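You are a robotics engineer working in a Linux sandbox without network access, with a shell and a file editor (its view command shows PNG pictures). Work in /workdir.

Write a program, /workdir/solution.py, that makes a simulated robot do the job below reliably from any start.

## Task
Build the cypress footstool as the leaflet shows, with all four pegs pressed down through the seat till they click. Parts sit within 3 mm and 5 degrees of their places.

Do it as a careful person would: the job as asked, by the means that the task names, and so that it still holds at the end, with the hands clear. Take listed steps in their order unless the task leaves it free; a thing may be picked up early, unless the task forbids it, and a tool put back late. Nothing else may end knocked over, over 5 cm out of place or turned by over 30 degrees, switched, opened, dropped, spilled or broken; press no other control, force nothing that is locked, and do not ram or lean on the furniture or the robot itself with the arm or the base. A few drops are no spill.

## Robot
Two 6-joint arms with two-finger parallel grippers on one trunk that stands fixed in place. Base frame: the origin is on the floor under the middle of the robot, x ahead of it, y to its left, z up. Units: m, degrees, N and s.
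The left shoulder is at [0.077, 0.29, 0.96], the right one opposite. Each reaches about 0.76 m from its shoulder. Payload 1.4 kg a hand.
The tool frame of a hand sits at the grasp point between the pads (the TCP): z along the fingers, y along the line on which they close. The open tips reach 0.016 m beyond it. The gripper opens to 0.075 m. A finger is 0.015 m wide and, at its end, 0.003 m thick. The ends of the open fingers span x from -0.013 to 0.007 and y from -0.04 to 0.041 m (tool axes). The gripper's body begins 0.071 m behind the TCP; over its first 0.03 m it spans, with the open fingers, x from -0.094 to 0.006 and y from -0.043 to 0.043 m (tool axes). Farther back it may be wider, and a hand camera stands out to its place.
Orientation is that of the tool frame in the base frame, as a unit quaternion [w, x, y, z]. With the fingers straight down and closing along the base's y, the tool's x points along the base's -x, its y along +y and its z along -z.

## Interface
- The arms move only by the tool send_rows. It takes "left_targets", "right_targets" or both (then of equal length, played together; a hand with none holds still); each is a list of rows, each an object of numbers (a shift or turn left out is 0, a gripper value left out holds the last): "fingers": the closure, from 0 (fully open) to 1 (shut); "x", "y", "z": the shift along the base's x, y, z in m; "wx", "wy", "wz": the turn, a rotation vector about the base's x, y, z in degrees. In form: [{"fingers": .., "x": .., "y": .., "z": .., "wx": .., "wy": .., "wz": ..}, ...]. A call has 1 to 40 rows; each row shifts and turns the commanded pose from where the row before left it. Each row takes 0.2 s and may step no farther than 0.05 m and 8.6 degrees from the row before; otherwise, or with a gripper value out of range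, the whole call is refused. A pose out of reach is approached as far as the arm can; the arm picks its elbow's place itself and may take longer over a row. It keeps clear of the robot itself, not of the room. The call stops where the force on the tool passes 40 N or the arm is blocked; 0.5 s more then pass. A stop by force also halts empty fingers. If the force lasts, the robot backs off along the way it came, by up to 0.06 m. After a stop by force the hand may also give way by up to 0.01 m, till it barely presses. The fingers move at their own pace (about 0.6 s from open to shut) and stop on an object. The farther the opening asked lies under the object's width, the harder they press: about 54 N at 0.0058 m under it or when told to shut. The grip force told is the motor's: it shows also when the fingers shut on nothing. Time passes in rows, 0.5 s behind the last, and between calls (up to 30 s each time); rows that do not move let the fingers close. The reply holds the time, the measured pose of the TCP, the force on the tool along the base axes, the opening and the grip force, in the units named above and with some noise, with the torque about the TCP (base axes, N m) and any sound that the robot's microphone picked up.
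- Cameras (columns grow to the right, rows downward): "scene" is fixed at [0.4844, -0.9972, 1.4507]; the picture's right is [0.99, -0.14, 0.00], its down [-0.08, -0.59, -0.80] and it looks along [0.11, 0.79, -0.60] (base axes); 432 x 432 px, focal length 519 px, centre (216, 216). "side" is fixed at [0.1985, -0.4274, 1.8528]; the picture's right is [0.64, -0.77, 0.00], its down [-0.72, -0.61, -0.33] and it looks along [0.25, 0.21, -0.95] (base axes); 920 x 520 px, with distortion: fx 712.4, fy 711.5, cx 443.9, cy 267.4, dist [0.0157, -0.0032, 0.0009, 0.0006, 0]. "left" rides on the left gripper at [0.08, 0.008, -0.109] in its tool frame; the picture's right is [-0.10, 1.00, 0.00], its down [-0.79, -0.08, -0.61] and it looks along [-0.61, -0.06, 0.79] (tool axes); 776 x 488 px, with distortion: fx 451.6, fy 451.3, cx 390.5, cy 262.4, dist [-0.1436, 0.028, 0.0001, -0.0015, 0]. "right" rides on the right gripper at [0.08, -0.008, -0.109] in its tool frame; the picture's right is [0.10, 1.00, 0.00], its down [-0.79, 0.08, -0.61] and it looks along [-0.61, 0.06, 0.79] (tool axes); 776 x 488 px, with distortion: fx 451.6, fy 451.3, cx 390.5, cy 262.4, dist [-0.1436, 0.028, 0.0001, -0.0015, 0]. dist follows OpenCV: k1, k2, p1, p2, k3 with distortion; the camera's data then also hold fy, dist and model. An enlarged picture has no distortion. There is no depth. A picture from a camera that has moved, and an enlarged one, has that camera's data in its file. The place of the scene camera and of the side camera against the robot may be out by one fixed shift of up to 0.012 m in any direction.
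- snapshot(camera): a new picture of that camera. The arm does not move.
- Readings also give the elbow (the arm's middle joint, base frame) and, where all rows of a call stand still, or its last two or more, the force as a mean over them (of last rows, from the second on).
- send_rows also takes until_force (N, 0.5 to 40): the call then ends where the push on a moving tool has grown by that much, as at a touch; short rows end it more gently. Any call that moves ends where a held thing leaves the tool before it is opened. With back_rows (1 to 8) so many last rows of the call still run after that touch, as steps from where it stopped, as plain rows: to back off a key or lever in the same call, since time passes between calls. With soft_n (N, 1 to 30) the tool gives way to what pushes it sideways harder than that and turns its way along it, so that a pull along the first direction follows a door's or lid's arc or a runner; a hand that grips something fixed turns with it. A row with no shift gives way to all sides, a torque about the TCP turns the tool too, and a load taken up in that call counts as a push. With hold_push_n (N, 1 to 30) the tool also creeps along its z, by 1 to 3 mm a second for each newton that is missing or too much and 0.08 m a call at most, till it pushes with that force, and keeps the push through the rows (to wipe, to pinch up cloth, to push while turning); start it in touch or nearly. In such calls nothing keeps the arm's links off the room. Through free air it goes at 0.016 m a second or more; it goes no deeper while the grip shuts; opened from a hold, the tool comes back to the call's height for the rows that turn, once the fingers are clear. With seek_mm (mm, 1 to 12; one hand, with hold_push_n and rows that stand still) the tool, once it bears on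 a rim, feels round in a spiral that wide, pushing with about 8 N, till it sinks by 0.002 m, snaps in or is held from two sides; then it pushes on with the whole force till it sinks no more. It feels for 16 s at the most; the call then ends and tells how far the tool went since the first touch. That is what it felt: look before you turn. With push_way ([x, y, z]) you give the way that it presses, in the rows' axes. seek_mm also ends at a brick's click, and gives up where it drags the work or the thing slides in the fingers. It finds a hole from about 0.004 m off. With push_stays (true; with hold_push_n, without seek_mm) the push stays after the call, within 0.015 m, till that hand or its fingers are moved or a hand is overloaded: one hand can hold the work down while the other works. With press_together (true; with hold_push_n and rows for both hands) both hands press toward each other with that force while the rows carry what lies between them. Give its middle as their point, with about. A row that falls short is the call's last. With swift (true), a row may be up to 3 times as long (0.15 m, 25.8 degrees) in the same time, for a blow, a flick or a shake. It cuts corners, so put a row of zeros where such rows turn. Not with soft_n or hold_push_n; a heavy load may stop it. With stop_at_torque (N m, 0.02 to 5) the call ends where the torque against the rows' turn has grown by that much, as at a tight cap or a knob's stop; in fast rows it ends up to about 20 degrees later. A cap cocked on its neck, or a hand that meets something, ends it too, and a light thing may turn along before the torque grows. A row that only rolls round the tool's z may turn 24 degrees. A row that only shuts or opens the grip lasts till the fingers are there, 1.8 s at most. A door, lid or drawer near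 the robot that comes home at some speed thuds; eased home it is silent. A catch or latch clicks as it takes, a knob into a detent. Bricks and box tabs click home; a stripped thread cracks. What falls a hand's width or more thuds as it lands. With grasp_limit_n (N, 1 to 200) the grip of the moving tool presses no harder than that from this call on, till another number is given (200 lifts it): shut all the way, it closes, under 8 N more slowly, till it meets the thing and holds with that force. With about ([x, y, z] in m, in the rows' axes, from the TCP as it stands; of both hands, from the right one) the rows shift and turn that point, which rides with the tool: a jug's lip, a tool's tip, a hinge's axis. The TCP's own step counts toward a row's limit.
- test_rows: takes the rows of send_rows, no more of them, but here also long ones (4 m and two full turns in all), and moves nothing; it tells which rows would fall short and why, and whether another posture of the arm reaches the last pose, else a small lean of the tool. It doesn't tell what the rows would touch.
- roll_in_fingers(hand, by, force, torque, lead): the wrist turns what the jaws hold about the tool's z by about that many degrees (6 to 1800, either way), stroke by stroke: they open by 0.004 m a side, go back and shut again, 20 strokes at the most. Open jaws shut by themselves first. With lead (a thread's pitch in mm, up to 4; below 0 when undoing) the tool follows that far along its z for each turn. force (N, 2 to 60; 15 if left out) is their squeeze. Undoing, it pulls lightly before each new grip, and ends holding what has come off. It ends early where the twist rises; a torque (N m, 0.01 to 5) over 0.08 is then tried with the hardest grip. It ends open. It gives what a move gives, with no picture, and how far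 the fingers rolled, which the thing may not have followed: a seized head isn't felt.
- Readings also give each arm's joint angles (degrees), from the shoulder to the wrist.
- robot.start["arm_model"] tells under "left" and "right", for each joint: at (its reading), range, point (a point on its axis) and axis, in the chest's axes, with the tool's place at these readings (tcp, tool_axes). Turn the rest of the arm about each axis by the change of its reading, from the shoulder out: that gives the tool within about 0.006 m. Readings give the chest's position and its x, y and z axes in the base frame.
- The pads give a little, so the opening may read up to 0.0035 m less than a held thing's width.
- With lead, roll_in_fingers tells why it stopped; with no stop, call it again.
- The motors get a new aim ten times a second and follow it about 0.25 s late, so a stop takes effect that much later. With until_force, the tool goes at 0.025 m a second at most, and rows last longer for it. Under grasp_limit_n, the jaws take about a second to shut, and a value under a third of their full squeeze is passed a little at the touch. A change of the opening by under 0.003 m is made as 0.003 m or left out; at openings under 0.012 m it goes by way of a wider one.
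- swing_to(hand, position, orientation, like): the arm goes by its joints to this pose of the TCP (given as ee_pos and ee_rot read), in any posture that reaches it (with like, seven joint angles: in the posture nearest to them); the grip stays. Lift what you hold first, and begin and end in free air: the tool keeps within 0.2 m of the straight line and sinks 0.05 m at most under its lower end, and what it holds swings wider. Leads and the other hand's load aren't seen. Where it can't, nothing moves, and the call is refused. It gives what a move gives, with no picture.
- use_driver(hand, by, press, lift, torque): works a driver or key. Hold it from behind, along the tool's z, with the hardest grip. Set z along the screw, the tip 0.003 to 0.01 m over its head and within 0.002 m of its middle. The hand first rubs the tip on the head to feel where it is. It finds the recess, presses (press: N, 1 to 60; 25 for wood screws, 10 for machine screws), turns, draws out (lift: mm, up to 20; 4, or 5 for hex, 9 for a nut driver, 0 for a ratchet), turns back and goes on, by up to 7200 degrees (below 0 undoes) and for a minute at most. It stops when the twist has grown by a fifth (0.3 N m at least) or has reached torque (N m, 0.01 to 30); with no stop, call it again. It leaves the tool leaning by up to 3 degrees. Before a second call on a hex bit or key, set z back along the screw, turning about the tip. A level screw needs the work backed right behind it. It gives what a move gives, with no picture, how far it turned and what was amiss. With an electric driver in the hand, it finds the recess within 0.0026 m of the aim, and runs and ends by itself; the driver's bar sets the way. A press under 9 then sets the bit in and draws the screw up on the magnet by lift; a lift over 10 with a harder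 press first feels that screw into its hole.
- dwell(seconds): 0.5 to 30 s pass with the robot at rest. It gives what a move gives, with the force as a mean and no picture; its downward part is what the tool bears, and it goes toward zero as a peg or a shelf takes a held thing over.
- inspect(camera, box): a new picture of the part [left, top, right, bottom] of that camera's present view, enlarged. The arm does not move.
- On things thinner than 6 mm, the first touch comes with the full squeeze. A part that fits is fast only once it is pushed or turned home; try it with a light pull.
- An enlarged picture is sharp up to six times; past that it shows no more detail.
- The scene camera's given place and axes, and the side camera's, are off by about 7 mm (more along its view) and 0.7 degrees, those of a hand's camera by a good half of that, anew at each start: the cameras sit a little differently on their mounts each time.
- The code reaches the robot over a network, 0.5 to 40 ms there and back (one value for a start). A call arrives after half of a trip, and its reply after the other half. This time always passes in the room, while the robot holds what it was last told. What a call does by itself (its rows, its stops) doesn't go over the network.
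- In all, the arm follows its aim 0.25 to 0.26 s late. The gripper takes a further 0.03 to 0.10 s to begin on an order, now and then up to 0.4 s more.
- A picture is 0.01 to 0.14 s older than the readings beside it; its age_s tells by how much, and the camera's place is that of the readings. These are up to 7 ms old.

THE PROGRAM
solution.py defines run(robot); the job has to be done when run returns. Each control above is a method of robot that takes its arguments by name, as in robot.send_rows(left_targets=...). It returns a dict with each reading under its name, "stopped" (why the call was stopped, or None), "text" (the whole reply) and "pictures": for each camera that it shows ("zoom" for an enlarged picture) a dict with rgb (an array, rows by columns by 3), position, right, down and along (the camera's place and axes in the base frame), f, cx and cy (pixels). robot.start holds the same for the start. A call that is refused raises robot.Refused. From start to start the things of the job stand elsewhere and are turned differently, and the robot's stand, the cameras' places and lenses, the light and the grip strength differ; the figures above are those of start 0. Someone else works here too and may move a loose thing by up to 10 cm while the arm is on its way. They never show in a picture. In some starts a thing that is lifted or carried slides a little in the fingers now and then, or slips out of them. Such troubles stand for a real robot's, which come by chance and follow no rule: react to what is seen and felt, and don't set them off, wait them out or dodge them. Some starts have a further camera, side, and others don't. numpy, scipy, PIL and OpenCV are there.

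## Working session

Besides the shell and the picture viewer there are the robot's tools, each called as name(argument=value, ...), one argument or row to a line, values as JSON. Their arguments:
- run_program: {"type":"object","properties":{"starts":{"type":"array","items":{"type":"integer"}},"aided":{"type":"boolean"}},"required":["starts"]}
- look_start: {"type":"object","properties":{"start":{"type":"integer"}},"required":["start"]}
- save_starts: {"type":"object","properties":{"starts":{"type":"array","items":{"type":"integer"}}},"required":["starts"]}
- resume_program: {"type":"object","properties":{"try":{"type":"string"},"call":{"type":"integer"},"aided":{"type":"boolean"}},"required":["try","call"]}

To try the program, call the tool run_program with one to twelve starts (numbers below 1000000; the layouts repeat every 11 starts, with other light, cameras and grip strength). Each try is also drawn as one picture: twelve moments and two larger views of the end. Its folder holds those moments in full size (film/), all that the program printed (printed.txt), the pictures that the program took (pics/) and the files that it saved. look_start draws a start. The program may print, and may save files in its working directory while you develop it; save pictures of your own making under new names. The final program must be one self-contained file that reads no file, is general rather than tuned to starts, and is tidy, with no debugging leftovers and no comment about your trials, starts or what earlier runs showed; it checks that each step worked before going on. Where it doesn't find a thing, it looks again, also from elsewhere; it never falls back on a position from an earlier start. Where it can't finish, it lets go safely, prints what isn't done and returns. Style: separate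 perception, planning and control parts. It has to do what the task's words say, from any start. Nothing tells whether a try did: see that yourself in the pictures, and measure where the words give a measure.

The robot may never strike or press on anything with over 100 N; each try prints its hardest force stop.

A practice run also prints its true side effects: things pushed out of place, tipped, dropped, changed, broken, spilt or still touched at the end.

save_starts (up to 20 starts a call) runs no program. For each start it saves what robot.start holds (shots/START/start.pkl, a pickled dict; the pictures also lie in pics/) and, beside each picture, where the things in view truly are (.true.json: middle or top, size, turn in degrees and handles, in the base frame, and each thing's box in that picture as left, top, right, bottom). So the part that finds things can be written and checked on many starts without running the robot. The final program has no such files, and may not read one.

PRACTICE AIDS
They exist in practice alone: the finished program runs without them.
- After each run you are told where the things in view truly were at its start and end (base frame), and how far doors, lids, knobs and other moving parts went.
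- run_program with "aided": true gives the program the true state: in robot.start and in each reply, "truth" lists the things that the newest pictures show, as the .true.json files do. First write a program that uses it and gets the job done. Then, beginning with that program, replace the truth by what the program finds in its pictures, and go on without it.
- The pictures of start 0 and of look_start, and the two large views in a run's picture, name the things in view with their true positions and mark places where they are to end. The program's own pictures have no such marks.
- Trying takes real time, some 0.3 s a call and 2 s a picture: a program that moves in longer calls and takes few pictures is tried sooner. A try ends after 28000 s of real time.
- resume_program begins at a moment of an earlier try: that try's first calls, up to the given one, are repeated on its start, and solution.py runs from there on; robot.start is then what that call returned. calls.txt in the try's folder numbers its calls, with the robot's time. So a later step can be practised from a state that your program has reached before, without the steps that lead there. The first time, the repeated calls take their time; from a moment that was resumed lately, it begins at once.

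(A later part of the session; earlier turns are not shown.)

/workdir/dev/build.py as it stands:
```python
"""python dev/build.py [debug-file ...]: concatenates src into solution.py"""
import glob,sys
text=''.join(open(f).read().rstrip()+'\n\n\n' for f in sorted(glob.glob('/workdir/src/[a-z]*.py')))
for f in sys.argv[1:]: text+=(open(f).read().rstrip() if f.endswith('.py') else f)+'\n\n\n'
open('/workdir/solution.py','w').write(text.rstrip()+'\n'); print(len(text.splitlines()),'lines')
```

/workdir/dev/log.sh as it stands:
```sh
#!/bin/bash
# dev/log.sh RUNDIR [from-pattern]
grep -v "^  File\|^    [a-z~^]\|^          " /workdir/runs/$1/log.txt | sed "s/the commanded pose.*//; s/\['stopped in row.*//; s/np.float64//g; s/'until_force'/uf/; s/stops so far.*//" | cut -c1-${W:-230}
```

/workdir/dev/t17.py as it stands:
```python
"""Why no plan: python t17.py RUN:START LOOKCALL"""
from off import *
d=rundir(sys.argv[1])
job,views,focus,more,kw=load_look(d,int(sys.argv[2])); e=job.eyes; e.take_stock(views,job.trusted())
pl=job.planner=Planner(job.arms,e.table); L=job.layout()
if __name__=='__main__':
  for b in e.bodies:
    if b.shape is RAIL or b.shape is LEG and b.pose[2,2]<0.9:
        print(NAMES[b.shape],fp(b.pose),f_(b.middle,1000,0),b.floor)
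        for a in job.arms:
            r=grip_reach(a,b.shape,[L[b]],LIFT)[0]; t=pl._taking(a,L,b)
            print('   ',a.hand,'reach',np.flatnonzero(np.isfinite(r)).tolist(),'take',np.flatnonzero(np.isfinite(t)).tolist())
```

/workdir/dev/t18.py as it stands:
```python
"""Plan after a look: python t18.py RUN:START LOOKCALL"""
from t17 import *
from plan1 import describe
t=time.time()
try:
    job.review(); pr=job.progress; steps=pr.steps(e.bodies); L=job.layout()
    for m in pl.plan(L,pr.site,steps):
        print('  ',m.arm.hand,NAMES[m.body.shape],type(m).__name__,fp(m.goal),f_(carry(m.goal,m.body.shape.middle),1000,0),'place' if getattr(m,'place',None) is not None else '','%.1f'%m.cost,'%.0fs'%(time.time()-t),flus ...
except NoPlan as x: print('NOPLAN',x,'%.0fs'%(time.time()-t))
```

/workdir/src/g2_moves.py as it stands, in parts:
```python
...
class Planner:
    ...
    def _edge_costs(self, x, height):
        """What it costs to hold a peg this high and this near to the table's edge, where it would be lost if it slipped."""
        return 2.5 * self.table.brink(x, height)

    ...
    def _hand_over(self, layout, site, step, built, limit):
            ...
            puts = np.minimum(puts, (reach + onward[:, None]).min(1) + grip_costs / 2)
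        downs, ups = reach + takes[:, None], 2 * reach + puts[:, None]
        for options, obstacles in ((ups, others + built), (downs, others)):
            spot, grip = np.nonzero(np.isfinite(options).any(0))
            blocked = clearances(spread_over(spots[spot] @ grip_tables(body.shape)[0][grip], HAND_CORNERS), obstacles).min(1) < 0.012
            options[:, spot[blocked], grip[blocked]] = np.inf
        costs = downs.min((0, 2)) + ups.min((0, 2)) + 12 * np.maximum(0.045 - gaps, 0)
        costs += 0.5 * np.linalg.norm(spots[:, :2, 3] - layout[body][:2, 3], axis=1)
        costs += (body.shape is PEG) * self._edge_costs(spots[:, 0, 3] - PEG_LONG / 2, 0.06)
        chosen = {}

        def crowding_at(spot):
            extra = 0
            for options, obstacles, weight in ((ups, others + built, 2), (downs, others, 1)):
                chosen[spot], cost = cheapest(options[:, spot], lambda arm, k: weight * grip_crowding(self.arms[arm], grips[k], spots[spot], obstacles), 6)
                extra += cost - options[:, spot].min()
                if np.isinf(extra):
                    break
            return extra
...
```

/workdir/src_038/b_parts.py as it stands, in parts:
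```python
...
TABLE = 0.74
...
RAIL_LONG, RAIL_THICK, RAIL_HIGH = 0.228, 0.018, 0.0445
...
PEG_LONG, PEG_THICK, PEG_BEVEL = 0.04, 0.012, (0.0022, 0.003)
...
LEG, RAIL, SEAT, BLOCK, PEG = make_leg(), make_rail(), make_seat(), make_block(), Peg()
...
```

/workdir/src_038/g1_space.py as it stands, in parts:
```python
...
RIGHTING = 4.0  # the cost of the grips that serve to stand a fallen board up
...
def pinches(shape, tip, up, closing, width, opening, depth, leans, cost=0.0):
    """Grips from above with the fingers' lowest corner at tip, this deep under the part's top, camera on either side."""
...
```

View /workdir/view/m1.png

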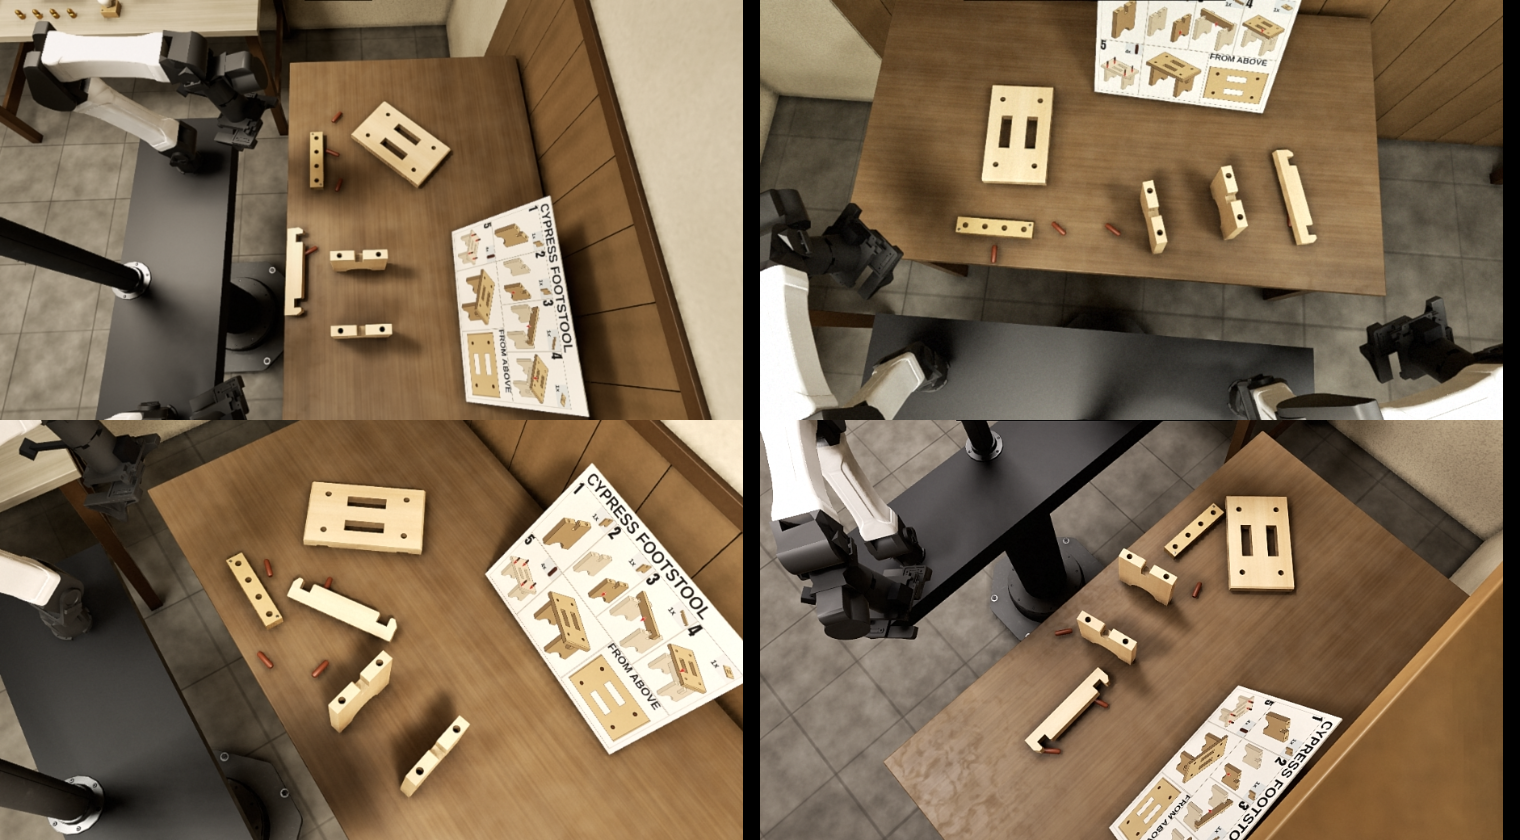

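```bash
cd /workdir && dev/ed <<'E'
cut('g1','    rail = [grip for up in (Y, -Y)','    for x in (0, -0.025, 0.025, -0.05, 0.05):','''    rail = []
    for x, up in itertools.product((0, -0.03, 0.03), (Y, -Y)):
        rail += pinches(RAIL, X * x + Z * RAIL_HIGH / 2 - up * 0.004, up, Z, RAIL_HIGH, 0.062, 0.013, (0, 15, 28, 45), RIGHTING + 10 * abs(x))
''')
sub('g1','the cost of the grips that serve to stand a fallen board up','the cost of the grips that serve to stand a fallen board up, by way of its edge or its end')
E
python dev/build.py dev/debug.py LAST_TROUBLE=14 LAST_CALL=1200 >/dev/null; cd dev; export OMP_NUM_THREADS=1; (python t18.py 41:226 118 | head -4; python t18.py 41:227 105| head -4) > /tmp/a.txt 2>&1 & (python t18.py 41:229 146| head -4;  python t18.py 41:233 126| head -4) 2>&1; wait; cat /tmp/a.txt
```

```text
   left rail Move [530.0 112.2 749.0] y0.0 t90.0 [530 90 749]  3.2 4s
   right rail Move [318.9 -19.3 854.0] y60.0 t90.0 [330 -0 854]  3.4 4s
   left rail Move [460.3 -149.5 822.0] y-74.7 t0.0 [460 -150 844] place 1.5 4s
   left seat Move [460.3 -149.5 868.0] y105.3 t0.0 [460 -150 879] place 1.4 4s
Traceback (most recent call last):
  File "/workdir/dev/t18.py", line 8, in <module>
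    print('  ',m.arm.hand,NAMES[m.body.shape],type(m).__name__,fp(m.goal),f_(carry(m.goal,m.body.shape.middle),1000,0),'place' if getattr(m,'place',None) is not None else '','%.1f'%m.cost,'%.0fs'%(time.time()-t),flush=True)
    ~~~~~^^^^^^^^^^^^^^^^^^^^^^^^^^^^^^^^^^^^^^^^^^^^^^^^^^^^^^^^^^^^^^^^^^^^^^^^^^^^^^^^^^^^^^^^^^^^^^^^^^^^^^^^^^^^^^^^^^^^^^^^^^^^^^^^^^^^^^^^^^^^^^^^^^^^^^^^^^^^^^^^^^^^^^^^^^^^^^^^^^^^^^^^^^^^^^^^^^^^^^^^^^^^^^^^^^^^^^
BrokenPipeError: [Errno 32] Broken pipe
Exception ignored on flushing sys.stdout:
BrokenPipeError: [Errno 32] Broken pipe
   right rail Move [458.1 -311.1 749.0] y80.0 t90.0 [480 -315 749]  3.2 3s
   right rail Move [376.1 113.1 854.0] y80.0 t90.0 [380 135 854]  3.4 3s
   left rail Move [478.4 -24.4 822.0] y-74.9 t0.0 [478 -24 844] place 1.4 3s
   left seat Move [478.4 -24.4 868.0] y105.1 t0.0 [478 -24 879] place 1.1 3s
Traceback (most recent call last):
  File "/workdir/dev/t18.py", line 8, in <module>
    print('  ',m.arm.hand,NAMES[m.body.shape],type(m).__name__,fp(m.goal),f_(carry(m.goal,m.body.shape.middle),1000,0),'place' if getattr(m,'place',None) is not None else '','%.1f'%m.cost,'%.0fs'%(time.time()-t),flush=True)
    ~~~~~^^^^^^^^^^^^^^^^^^^^^^^^^^^^^^^^^^^^^^^^^^^^^^^^^^^^^^^^^^^^^^^^^^^^^^^^^^^^^^^^^^^^^^^^^^^^^^^^^^^^^^^^^^^^^^^^^^^^^^^^^^^^^^^^^^^^^^^^^^^^^^^^^^^^^^^^^^^^^^^^^^^^^^^^^^^^^^^^^^^^^^^^^^^^^^^^^^^^^^^^^^^^^^^^^^^^^^
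BrokenPipeError: [Errno 32] Broken pipe
Exception ignored on flushing sys.stdout:
BrokenPipeError: [Errno 32] Broken pipe
   left rail Move [341.1 205.7 854.0] y120.0 t90.0 [330 225 854]  3.5 4s
   left rail Move [481.2 -49.8 822.0] y-90.3 t0.0 [481 -50 844] place 1.4 4s
   left seat Move [481.2 -49.8 868.0] y89.7 t0.0 [481 -50 879] place 1.4 4s
   right peg Move [526.8 -135.0 899.0] y89.7 t0.0 [527 -135 899] place 1.7 4s
Traceback (most recent call last):
  File "/workdir/dev/t18.py", line 8, in <module>
    print('  ',m.arm.hand,NAMES[m.body.shape],type(m).__name__,fp(m.goal),f_(carry(m.goal,m.body.shape.middle),1000,0),'place' if getattr(m,'place',None) is not None else '','%.1f'%m.cost,'%.0fs'%(time.time()-t),flush=True)
    ~~~~~^^^^^^^^^^^^^^^^^^^^^^^^^^^^^^^^^^^^^^^^^^^^^^^^^^^^^^^^^^^^^^^^^^^^^^^^^^^^^^^^^^^^^^^^^^^^^^^^^^^^^^^^^^^^^^^^^^^^^^^^^^^^^^^^^^^^^^^^^^^^^^^^^^^^^^^^^^^^^^^^^^^^^^^^^^^^^^^^^^^^^^^^^^^^^^^^^^^^^^^^^^^^^^^^^^^^^^
BrokenPipeError: [Errno 32] Broken pipe
Exception ignored on flushing sys.stdout:
BrokenPipeError: [Errno 32] Broken pipe
   right rail Move [572.4 -20.9 749.0] y160.0 t90.0 [580 -0 749]  3.4 4s
   left rail Move [450.9 37.4 854.0] y-20.0 t90.0 [430 45 854]  3.4 4s
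   right rail Move [440.6 -200.4 822.0] y105.5 t0.0 [441 -200 844] place 1.7 4s
   left seat Move [440.6 -200.4 868.0] y-74.5 t0.0 [441 -200 879] place 1.5 4s
Traceback (most recent call last):
  File "/workdir/dev/t18.py", line 8, in <module>
    print('  ',m.arm.hand,NAMES[m.body.shape],type(m).__name__,fp(m.goal),f_(carry(m.goal,m.body.shape.middle),1000,0),'place' if getattr(m,'place',None) is not None else '','%.1f'%m.cost,'%.0fs'%(time.time()-t),flush=True)
    ~~~~~^^^^^^^^^^^^^^^^^^^^^^^^^^^^^^^^^^^^^^^^^^^^^^^^^^^^^^^^^^^^^^^^^^^^^^^^^^^^^^^^^^^^^^^^^^^^^^^^^^^^^^^^^^^^^^^^^^^^^^^^^^^^^^^^^^^^^^^^^^^^^^^^^^^^^^^^^^^^^^^^^^^^^^^^^^^^^^^^^^^^^^^^^^^^^^^^^^^^^^^^^^^^^^^^^^^^^^
BrokenPipeError: [Errno 32] Broken pipe
Exception ignored on flushing sys.stdout:
BrokenPipeError: [Errno 32] Broken pipe
```

```bash
cd /workdir && dev/ed <<'E'
sub('g2','''        costs += (body.shape is PEG) * self._edge_costs(spots[:, 0, 3] - PEG_LONG / 2, 0.06)
''','''        costs += (body.shape is PEG) * self._edge_costs(spots[:, 0, 3] - PEG_LONG / 2, 0.06)
        costs += fallen * self._edge_costs(spots[:, 0, 3], 2 * (spots[:, 2, 3] - TABLE))
''')
sub('g2','''What it costs to hold a peg this high and this near to the table's edge, where it would be lost if it slipped.''','''What it costs to have a part this high and this near to the table's edge, where it would be lost if it fell.''')
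E
python dev/build.py dev/debug.py dev/scen.py LAST_TROUBLE=14 LAST_CALL=1200 SCEN_TAG=6 "SCEN=['rail/flat']"
```

```text
3391 lines
```

run_program(
  starts=[226,227,229,233],
)

```text
start 226: the program ran to its end; ended at 251 s after 180 calls; force stops 0; side effects: none; picture: runs/042_start226/film.png
truly, at the start (base frame, m): footstool leg middle [0.576, 0.153, 0.806], turned -79.0 degrees; footstool leg middle [0.576, -0.06, 0.806], turned -80.0 degrees; footstool rail middle [0.491, -0.221, 0.762], turned -167.0 degrees; footstool seat middle [0.619, 0.396, 0.751], turned 137.0 degrees; cherry peg middle [0.437, 0.272, 0.746], turned 163.0 degrees; cherry peg middle [0.356, 0.081, 0.746], turned 122.0 degrees; cherry peg middle [0.435, 0.494, 0.746], turned 144.0 degrees; cherry peg middle [0.421, 0.375, 0.746], turned -106.0 degrees
truly, at the end (base frame, m): footstool leg middle [0.482, 0.037, 0.806], turned -90.0 degrees; footstool leg middle [0.482, -0.133, 0.806], turned -90.0 degrees; footstool rail middle [0.482, -0.048, 0.845], turned -90.0 degrees; footstool seat middle [0.483, -0.049, 0.879], turned 90.0 degrees; cherry peg middle [0.437, 0.272, 0.746], turned 163.0 degrees; cherry peg middle [0.356, 0.081, 0.746], turned 122.0 degrees; cherry peg middle [0.528, 0.036, 0.886], turned 105.0 degrees; cherry peg middle [0.421, 0.375, 0.746], turned -106.0 degrees; cypress footstool leaflet middle [0.829, -0.091, 0.873], turned -92.0 degrees
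calls 180 clock 251.0

start 227: the program ran to its end; ended at 457 s after 292 calls; force stops 0; side effects: none; picture: runs/042_start227/film.png
truly, at the start (base frame, m): footstool leg middle [0.54, 0.049, 0.806], turned -119.0 degrees; footstool leg middle [0.469, -0.248, 0.806], turned -91.0 degrees; footstool rail middle [0.505, -0.387, 0.762], turned -17.0 degrees; footstool seat middle [0.613, 0.226, 0.751], turned -178.0 degrees; cherry peg middle [0.315, 0.247, 0.746], turned -144.0 degrees; cherry peg middle [0.386, 0.105, 0.746], turned -38.0 degrees; cherry peg middle [0.509, -0.079, 0.746], turned 160.0 degrees; cherry peg middle [0.393, -0.02, 0.746], turned 146.0 degrees
truly, at the end (base frame, m): footstool leg middle [0.409, -0.108, 0.806], turned -74.0 degrees; footstool leg middle [0.456, -0.271, 0.806], turned -74.0 degrees; footstool rail middle [0.433, -0.19, 0.845], turned 106.0 degrees; footstool seat middle [0.432, -0.19, 0.879], turned 106.0 degrees; cherry peg middle [0.315, 0.247, 0.746], turned -144.0 degrees; cherry peg middle [0.386, 0.105, 0.746], turned -38.0 degrees; cherry peg middle [0.43, -0.297, 0.746], turned -76.0 degrees; cherry peg middle [0.393, -0.02, 0.746], turned 146.0 degrees; cypress footstool leaflet middle [0.826, -0.162, 0.873], turned -94.0 degrees
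Looking again: the left arm was stopped: stopped in row 8 (left hand): the force on the tool changed by as much as was asked; the commanded pose now lies on the row's line, as far along as the tool got.
SCEN rail/flat
Looking again: the rail slipped out of the fingers.
Looking again: the rail slipped out of the fingers.
calls 292 clock 456.8

start 229: the program ran to its end; ended at 512 s after 325 calls; force stops 0; side effects: none; picture: runs/042_start229/film.png
truly, at the start (base frame, m): footstool leg middle [0.536, 0.069, 0.806], turned -85.0 degrees; footstool leg middle [0.39, -0.169, 0.806], turned -70.0 degrees; footstool rail middle [0.562, -0.226, 0.762], turned -68.0 degrees; footstool seat middle [0.662, 0.282, 0.751], turned -37.0 degrees; cherry peg middle [0.323, 0.106, 0.746], turned -146.0 degrees; cherry peg middle [0.425, 0.284, 0.746], turned -6.0 degrees; cherry peg middle [0.404, 0.034, 0.746], turned -62.0 degrees; cherry peg middle [0.392, -0.056, 0.746], turned -132.0 degrees
truly, at the end (base frame, m): footstool leg middle [0.435, -0.064, 0.806], turned -75.0 degrees; footstool leg middle [0.479, -0.228, 0.806], turned -75.0 degrees; footstool rail middle [0.457, -0.146, 0.845], turned 105.0 degrees; footstool seat middle [0.457, -0.146, 0.879], turned -75.0 degrees; cherry peg middle [0.323, 0.106, 0.746], turned -146.0 degrees; cherry peg middle [0.425, 0.284, 0.746], turned -6.0 degrees; cherry peg middle [0.404, 0.034, 0.746], turned -62.0 degrees; cherry peg middle [0.502, 0.183, 0.746], turned 131.0 degrees; cypress footstool leaflet middle [0.88, -0.18, 0.873], turned -95.0 degrees
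Looking again: the rail is not where it was.
Looking again: the rail is not where it was.
Looking again: the rail is not where it was.
Looking again: the rail is not where it was.
SCEN rail/flat
Looking again: the rail slipped out of the fingers.
Looking again: the rail is not where it was expected.
calls 325 clock 511.5

start 233: the program ran to its end; ended at 558 s after 377 calls; force stops 0; side effects: none; picture: runs/042_start233/film.png
truly, at the start (base frame, m): footstool leg middle [0.593, 0.04, 0.806], turned -109.0 degrees; footstool leg middle [0.503, -0.146, 0.806], turned -62.0 degrees; footstool rail middle [0.586, -0.267, 0.762], turned -155.0 degrees; footstool seat middle [0.557, 0.342, 0.751], turned -45.0 degrees; cherry peg middle [0.538, 0.144, 0.746], turned 24.0 degrees; cherry peg middle [0.394, -0.002, 0.746], turned -38.0 degrees; cherry peg middle [0.453, -0.008, 0.746], turned -53.0 degrees; cherry peg middle [0.396, -0.159, 0.746], turned -46.0 degrees
truly, at the end (base frame, m): footstool leg middle [0.453, 0.059, 0.806], turned -75.0 degrees; footstool leg middle [0.496, -0.105, 0.806], turned -75.0 degrees; footstool rail middle [0.475, -0.023, 0.845], turned 105.0 degrees; footstool seat middle [0.475, -0.023, 0.879], turned -75.0 degrees; cherry peg middle [0.538, 0.144, 0.746], turned 24.0 degrees; cherry peg middle [0.574, -0.21, 0.746], turned -67.0 degrees; cherry peg middle [0.572, -0.356, 0.746], turned 130.0 degrees; cherry peg middle [0.524, -0.293, 0.746], turned -91.0 degrees; cypress footstool leaflet middle [0.869, -0.162, 0.873], turned -88.0 degrees
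SCEN rail/flat
Looking again: the rail slipped out of the fingers.
Looking again: the peg is not where it was.
Looking again: the peg is not where it was.
Looking again: the peg is not where it was.
Looking again: the seat is not where it was expected.
calls 377 clock 558.2
```

```bash
cd /workdir; ls; W=150 dev/log.sh 042_start229 | grep -B6 TROUBLE | head -120
```

```text
__pycache__
dev
mc
pics
runs
shots
solution.py
solution_034.py.bak
src
src_019
src_021
src_027
src_029
src_032
src_034
src_038
start0
view
 look 28 r 0.2s R 0.65/96 d[7.1 1.8 0.0] 0.0 tool r[-0.6 -0.2 1.3] 0.1 s[3 3 3]
== step at call 28 70s 05:17:03
= site [460.0 -150.0 740.0] y105.0 t0.0 built 0   
park right    
   29 74s r n10 cmd[-271.6 30.6 179.7] 54.3d got[-270.1 29.1 184.0] F[0 1 1] w74.5 g0    
 look 31 ir 0.7s S 1.00/154 L 0.88/183 L 0.88/222 B 0.93/106 R 0.43/44 P 1.00/29 P 1.00/12 P 1.00/33 P 1.00/34 tool r[-0.9 -0.0 0.1] 0.5 s[3 3 4]
!! TROUBLE at 31 the rail is not where it was < glance
--
 look 62 l 0.7s P 0.70/38 d[-1.8 -1.7 -0.0] 0.7 tool l[-0.0 -1.1 -0.2] 0.2 s[3 3 3]
== step at call 62 124s 05:18:48
= site [460.0 -150.0 740.0] y105.0 t0.0 built 0   
park left    
   63 129s l n14 cmd[-252.6 136.8 265.7] 85.9d got[-252.0 136.4 266.1] F[0 -0 0] w74.6 g0    
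 look 65 il 0.9s S 0.99/297 L 0.87/197 L 0.92/146 B 1.00/48 R 0.44/53 P 0.96/18 P 1.00/12 P 0.93/38 P 0.88/38 tool l[1.6 0.4 -2.1] 0.3 s[3 2 3]
!! TROUBLE at 65 the rail is not where it was < glance
--
 look 127 lrc 0.9s L 0.90/530 d[1.3 -0.8 0.0] 0.3 L 0.91/591 p 0.64/27 r 0.55/163 tool l[1.4 0.1 -0.5] 0.3 s[3 3 4]
== step at call 127 200s 05:21:36
= site [460.5 -150.5 740.0] y104.8 t0.0 built 1 leg[-1.3 -1.0 0.0] y-0.2 t0.0 leg[0.0 -0.0 0.1] y-0.0 t0.0   
park left    
   128 205s l n16 cmd[-158.7 384.1 81.0] 74.3d got[-158.4 384.2 83.2] F[1 0 1] w74.6 g0    
 look 130 il 1.3s S 0.99/238 L 0.92/160 L 0.72/80 B 0.99/79 R 0.37/36 P 0.96/37 P 1.00/12 P 0.84/39 P 0.94/44 tool l[1.3 1.4 -1.8] 0.2 s[3 2 3]
!! TROUBLE at 130 the rail is not where it was < glance
--
 look 170 rlc 1.0s L 0.91/602 d[-0.1 0.9 0.0] 0.3 L 0.94/392 p 0.70/24 r 0.40/85 tool r[0.4 0.5 -1.5] 0.2 s[3 3 3]
== step at call 170 245s 05:23:19
= site [459.9 -150.4 740.0] y105.0 t0.0 built 2 leg[0.5 -0.1 0.0] y0.1 t0.1 leg[-0.5 -0.0 -0.0] y-0.1 t0.0   
park left    
   171 248s l n5 cmd[-0.2 -1.8 63.4] 17.5d got[0.2 -2.1 63.5] F[-0 1 -0] w74.6 g0    
 look 173 il 0.8s S 0.99/259 L 0.82/88 B 0.99/48 R 0.37/52 P 1.00/8 P 0.97/12 L 0.90/125 P 0.72/21 P 0.91/23 tool l[-0.2 0.6 0.0] 0.3 s[2 2 2]
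!! TROUBLE at 173 the rail is not where it was < glance
--
fit_in right   
SCEN rail/flat [532.1 131.6 756.0] y-63.3 t32.0
   193 287s r n40 cmd[77.2 390.4 28.8] 88.6d got[75.3 389.0 28.0] F[-2 -2 -1] w17.5 g59    
   194 289s r n10 cmd[-63.9 65.9 -34.1] 1.1d got[-62.8 68.3 -33.7] F[1 1 0] w17.5 g58    
   195 290s r n1 cmd[0.0 0.0 0.0] 0.0d got[0.1 -0.9 0.2] F[-1 -1 -1] w50.5 g0    
   196 291s r n1 cmd[0.0 0.0 0.0] 0.0d got[0.0 0.0 0.0] F[-1 -0 -1] w50.5 g0    
!! TROUBLE at 196 the rail slipped out of the fingers < transfer fit_in staged
--
park left    
   204 329s l n6 cmd[-21.6 -78.8 -1.8] 32.5d got[-20.9 -76.8 -2.5] F[0 1 0] w74.6 g0    
take right rail [514.1 119.9 760.9] y-65.6 t106.3  
   205 335s r n26 cmd[260.4 393.1 -199.2] 100.1d got[260.8 394.8 -197.9] F[-1 -1 0] w62.1 g0    
 look 207 rl 1.0s R 0.53/272 d[0.2 -1.7 0.5] 0.6 tool l[-0.1 0.1 -2.0] 0.3 s[2 2 2] r[2.6 -4.9 -5.9] 1.1 s[5 5 6]
 look 207 rl 1.2s R 0.41/276 d[0.3 -2.0 0.5] 0.6 tool l[-0.1 0.1 -2.0] 0.3 s[2 2 2] r[2.7 -5.0 -5.9] 1.1 s[5 5 6]
!! TROUBLE at 207 the rail is not where it was expected < transfer take grasp look
```

```bash
cd /workdir; cat src/j_job.py
```

```text
# ======================================================================================
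# The job.
# ======================================================================================

MOST_STEPS, MOST_TROUBLES = 70, 16
TABLE_POINTS = np.array([(x, y, TABLE) for x in (0.35, 0.5, 0.65) for y in (-0.4, -0.2, 0, 0.2, 0.4)])


class Stuck(Exception):
    """The job cannot be finished."""


class Job:
    def __init__(self, robot):
        self.robot = robot
        self.arms = [Arm(hand, robot.start) for hand in SIDES]
        self.eyes = Eyes(robot, self.arms)
        self.hands = Hands(robot, self.arms, self.eyes)
        self.planner = self.progress = None
        self.working = None  # the arm that is making a move
        self.unsettled = True  # whether the table must be surveyed before the next step
        self.last_places = []  # where things were last known to be that have gone missing
        self.troubles = self.dead_ends = self.searches = 0

    def run(self):
        for _ in range(MOST_STEPS):
            try:
                if not self.step():
                    return
                self.dead_ends = 0
            except (Mishap, NoPlan, np.linalg.LinAlgError) as trouble:
                self.note(trouble)

    def note(self, trouble):
        print(f"Looking again: {trouble}.")
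        self.unsettled = True
        self.troubles += 1
        if isinstance(trouble, Dropped) or isinstance(trouble, Astray) and trouble.body in self.lying_pegs():
            self.forget(trouble.body)
        if isinstance(trouble, NoPlan):
            self.dead_ends += 1
            for peg in self.lying_pegs() if self.dead_ends == 2 else []:
                self.forget(peg)
            if self.progress and self.progress.stool is None and len(self.progress.built) < 3:
                self.progress = None
        elif self.working is not None and not isinstance(trouble, Dropped):
            self.working.failures.append(self.working.joints)
        if self.troubles > MOST_TROUBLES or self.dead_ends > 2:
            raise Stuck(str(trouble))

    def lying_pegs(self):
        return [peg for peg in self.eyes.all(PEG) if peg.floor is not None and all(peg is not arm.load for arm in self.arms)]

    def forget(self, body):
        self.last_places.append(body.middle)
        self.eyes.bodies.remove(body)

    def step(self):
        """Makes the next move; False if none is left."""
        surveyed, self.working = self.unsettled, None
        if self.unsettled:
            self.recover()
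        self.review()
        progress = self.progress
        if len(progress.pressed) == len(HOLE_PLACES):
            return False
        number, peg = next(iter(progress.filling(self.eyes.all(PEG)).items()), (None, None))
        if peg and not progress.is_barred(number, peg):
            self.press(number, peg)
            return True
        progress.balked = None
        move = self.planner.jiggle(self.layout(), progress.stool) if peg else self.next_move()
        self.hands.make_way(move.arm, move.tools())
        if not surveyed:
            self.glance(self.hands.other(move.arm))
        self.working = move.arm
        {Move: self.transfer, Drag: self.hands.drag, Shove: self.hands.shove}[type(move)](move)
        return True

    def transfer(self, move):
        progress, arm, body = self.progress, move.arm, move.body
        self.hands.take(arm, body, move.grip)
        built = [progress.stool] if progress.stool else list(progress.built)
        if move.place is None or not built:
            self.hands.put_down(arm, move.goal)
        else:
            in_stool = inverse(progress.site) @ move.goal
            progress.attempts[body] = progress.attempts.get(body, 0) + 1
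            self.hands.fit_in(arm, lambda: progress.frame(body.shape) @ in_stool, built)

    def layout(self):
        return {body: body.pose for body in self.eyes.solids()}

    def review(self):
        """Works out how far the stool has come, choosing its place first if it has none."""
        eyes = self.eyes
        if self.progress is None or self.progress.is_void(eyes.bodies):
            parts = eyes.all(LEG), *eyes.all(RAIL), *eyes.all(SEAT), eyes.all(PEG)
            self.progress = Progress(*self.planner.choose_site(self.layout(), parts))
        progress = self.progress
        if STOOL not in eyes.kit:
            progress.review(eyes.bodies)
            if len(progress.built) < 4:
                return
            for body in progress.built:
                eyes.retire(body)
            eyes.kit[STOOL] = 1
            eyes.add(Body(STOOL, levelled(STOOL, body.pose @ inverse(SEAT_PLACE))), SURVEYED)
        progress.stool, = eyes.all(STOOL)
        progress.site = progress.frame(PEG)

    def next_move(self):
        progress = self.progress
        steps = progress.steps(self.eyes.bodies)
        if not steps:
            raise NoPlan("a peg is missing")
        for peg in self.eyes.all(PEG):
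            if on_end(peg.pose):
                peg.pose = self.planner.handiest_turn(self.layout(), peg)
        try:
            return next(self.planner.plan(self.layout(), progress.site, steps))
        except NoPlan:
            if len(progress.pressed) < 2:
                raise
            places = [inverse(progress.stool.pose) @ progress.site @ place for place in steps[0].places]
            return self.planner.uncover(self.layout(), progress.stool, [Step(step.body, places) for step in steps])

    def press(self, number, peg):
        progress = self.progress
        move = self.planner.plan_press(self.layout(), peg, progress.holes()[number])
        self.hands.make_way(move.arm, [pose(move.rotation, peg.middle)])
        self.working = move.arm
        if not self.hands.press(move, lambda: progress.holes()[number], progress.stool):
            progress.balked = number
            raise Mishap("a peg did not click")
        progress.pressed.add(number)
        self.eyes.retire(peg)

    def trusted(self):
        """The boards that the one on top of them vouches for."""
        built = list(self.progress.built) if self.progress else []
        return built[:2] if len(built) > 2 and built[2] in self.eyes.bodies else []

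    def glance(self, idle_arm):
        """Checks that nothing has been moved since the last step."""
        views = [self.eyes.view(camera) for camera in (self.eyes.fixed[0], self.eyes.on_hand[idle_arm])]
        for body in self.eyes.misplaced(views, self.trusted()):
            raise Astray(body, "is not where it was")

    def recover(self):
        """Clears the hands away, finds where everything is, and puts back what a hand still holds."""
        for arm in self.arms:
            self.hands.withdraw(arm)
        self.survey()
        for arm in self.arms:
            if arm.load is not None:
                self.hands.put_down(arm, self.planner.way_back(self.layout(), arm))
        if set(self.eyes.missing()) - {BLOCK}:
            self.search()
        for shape in set(self.eyes.missing()) - {BLOCK, PEG}:
            raise NoPlan(f"the {NAMES[shape]} is not to be seen")
        self.planner = Planner(self.arms, self.eyes.table)
        self.unsettled = False

    def survey(self):
        eyes = self.eyes
        for arm in self.arms:
            if arm.load is None:
                self.rest(arm)
        views = [eyes.view(camera) for camera in eyes.fixed]
        for camera in eyes.on_hand.values():
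            picture = eyes.picture(camera)
            if eyes.table is None:
                camera.calibrate([picture, self.robot.start["pictures"][camera.name]])
            views.append(eyes.view(camera, picture))
        known = list(eyes.bodies)
        for body in known:
            eyes.unsure(body, SURVEYED)
        eyes.take_stock(views, self.trusted() + [arm.load for arm in self.arms])
        self.last_places += [body.middle for body in known if body not in eyes.bodies]

    def search(self):
        """Takes a hand's camera over the table, and down beside the stool, till nothing is missing."""
        eyes = self.eyes
        self.searches += 1
        targets = [(np.r_[place[:2], TABLE], False) for place in self.last_places[::-1][:2]]
        if self.searches <= 3:
            targets += [(point, False) for point in TABLE_POINTS if point[0] != 0.5]
            targets += [(stool.pose[:3, 3], True) for stool in eyes.all(STOOL)]
        for target, low in targets:
            for arm in sorted(self.arms, key=lambda arm: -SIDES[arm.hand] * target[1]):
                self.hands.park(self.hands.other(arm), target, [target], [target])
                joints = choose_viewpoint(arm, target, self.hands.obstacles(arm), low)
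                if joints is not None:
                    self.hands.travel(arm, joints)
                    eyes.take_stock([eyes.view(eyes.on_hand[arm])], eyes.bodies[:])
                    if not set(eyes.missing()) - {BLOCK}:
                        return
                    if not low:
                        break

    def leave(self):
        """Lets go of whatever is held, and takes the hands away."""
        for arm in self.arms:
            for action in (self.hands.set_free, self.hands.withdraw, self.rest):
                try:
                    action(arm)
                except Mishap as trouble:
                    print(f"While clearing away: {trouble}.")

    def rest(self, arm):
        self.hands.park(arm, np.array([0.47, SIDES[arm.hand] * 0.2, TABLE]), TABLE_POINTS + 0.02 * Z)

    def report(self):
        progress = self.progress
        boards = 0 if progress is None else 4 if progress.stool else len(progress.built)
        pegs = len(progress.pressed) if progress else 0
        undone = ["the first leg", "the second leg", "the rail", "the seat"][boards:] + [f"{4 - pegs} of the 4 pegs"] * (pegs < 4)
        print("Not done: " + ", ".join(undone) + "." if undone else "The stool is built, and all four pegs have clicked home.")
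```

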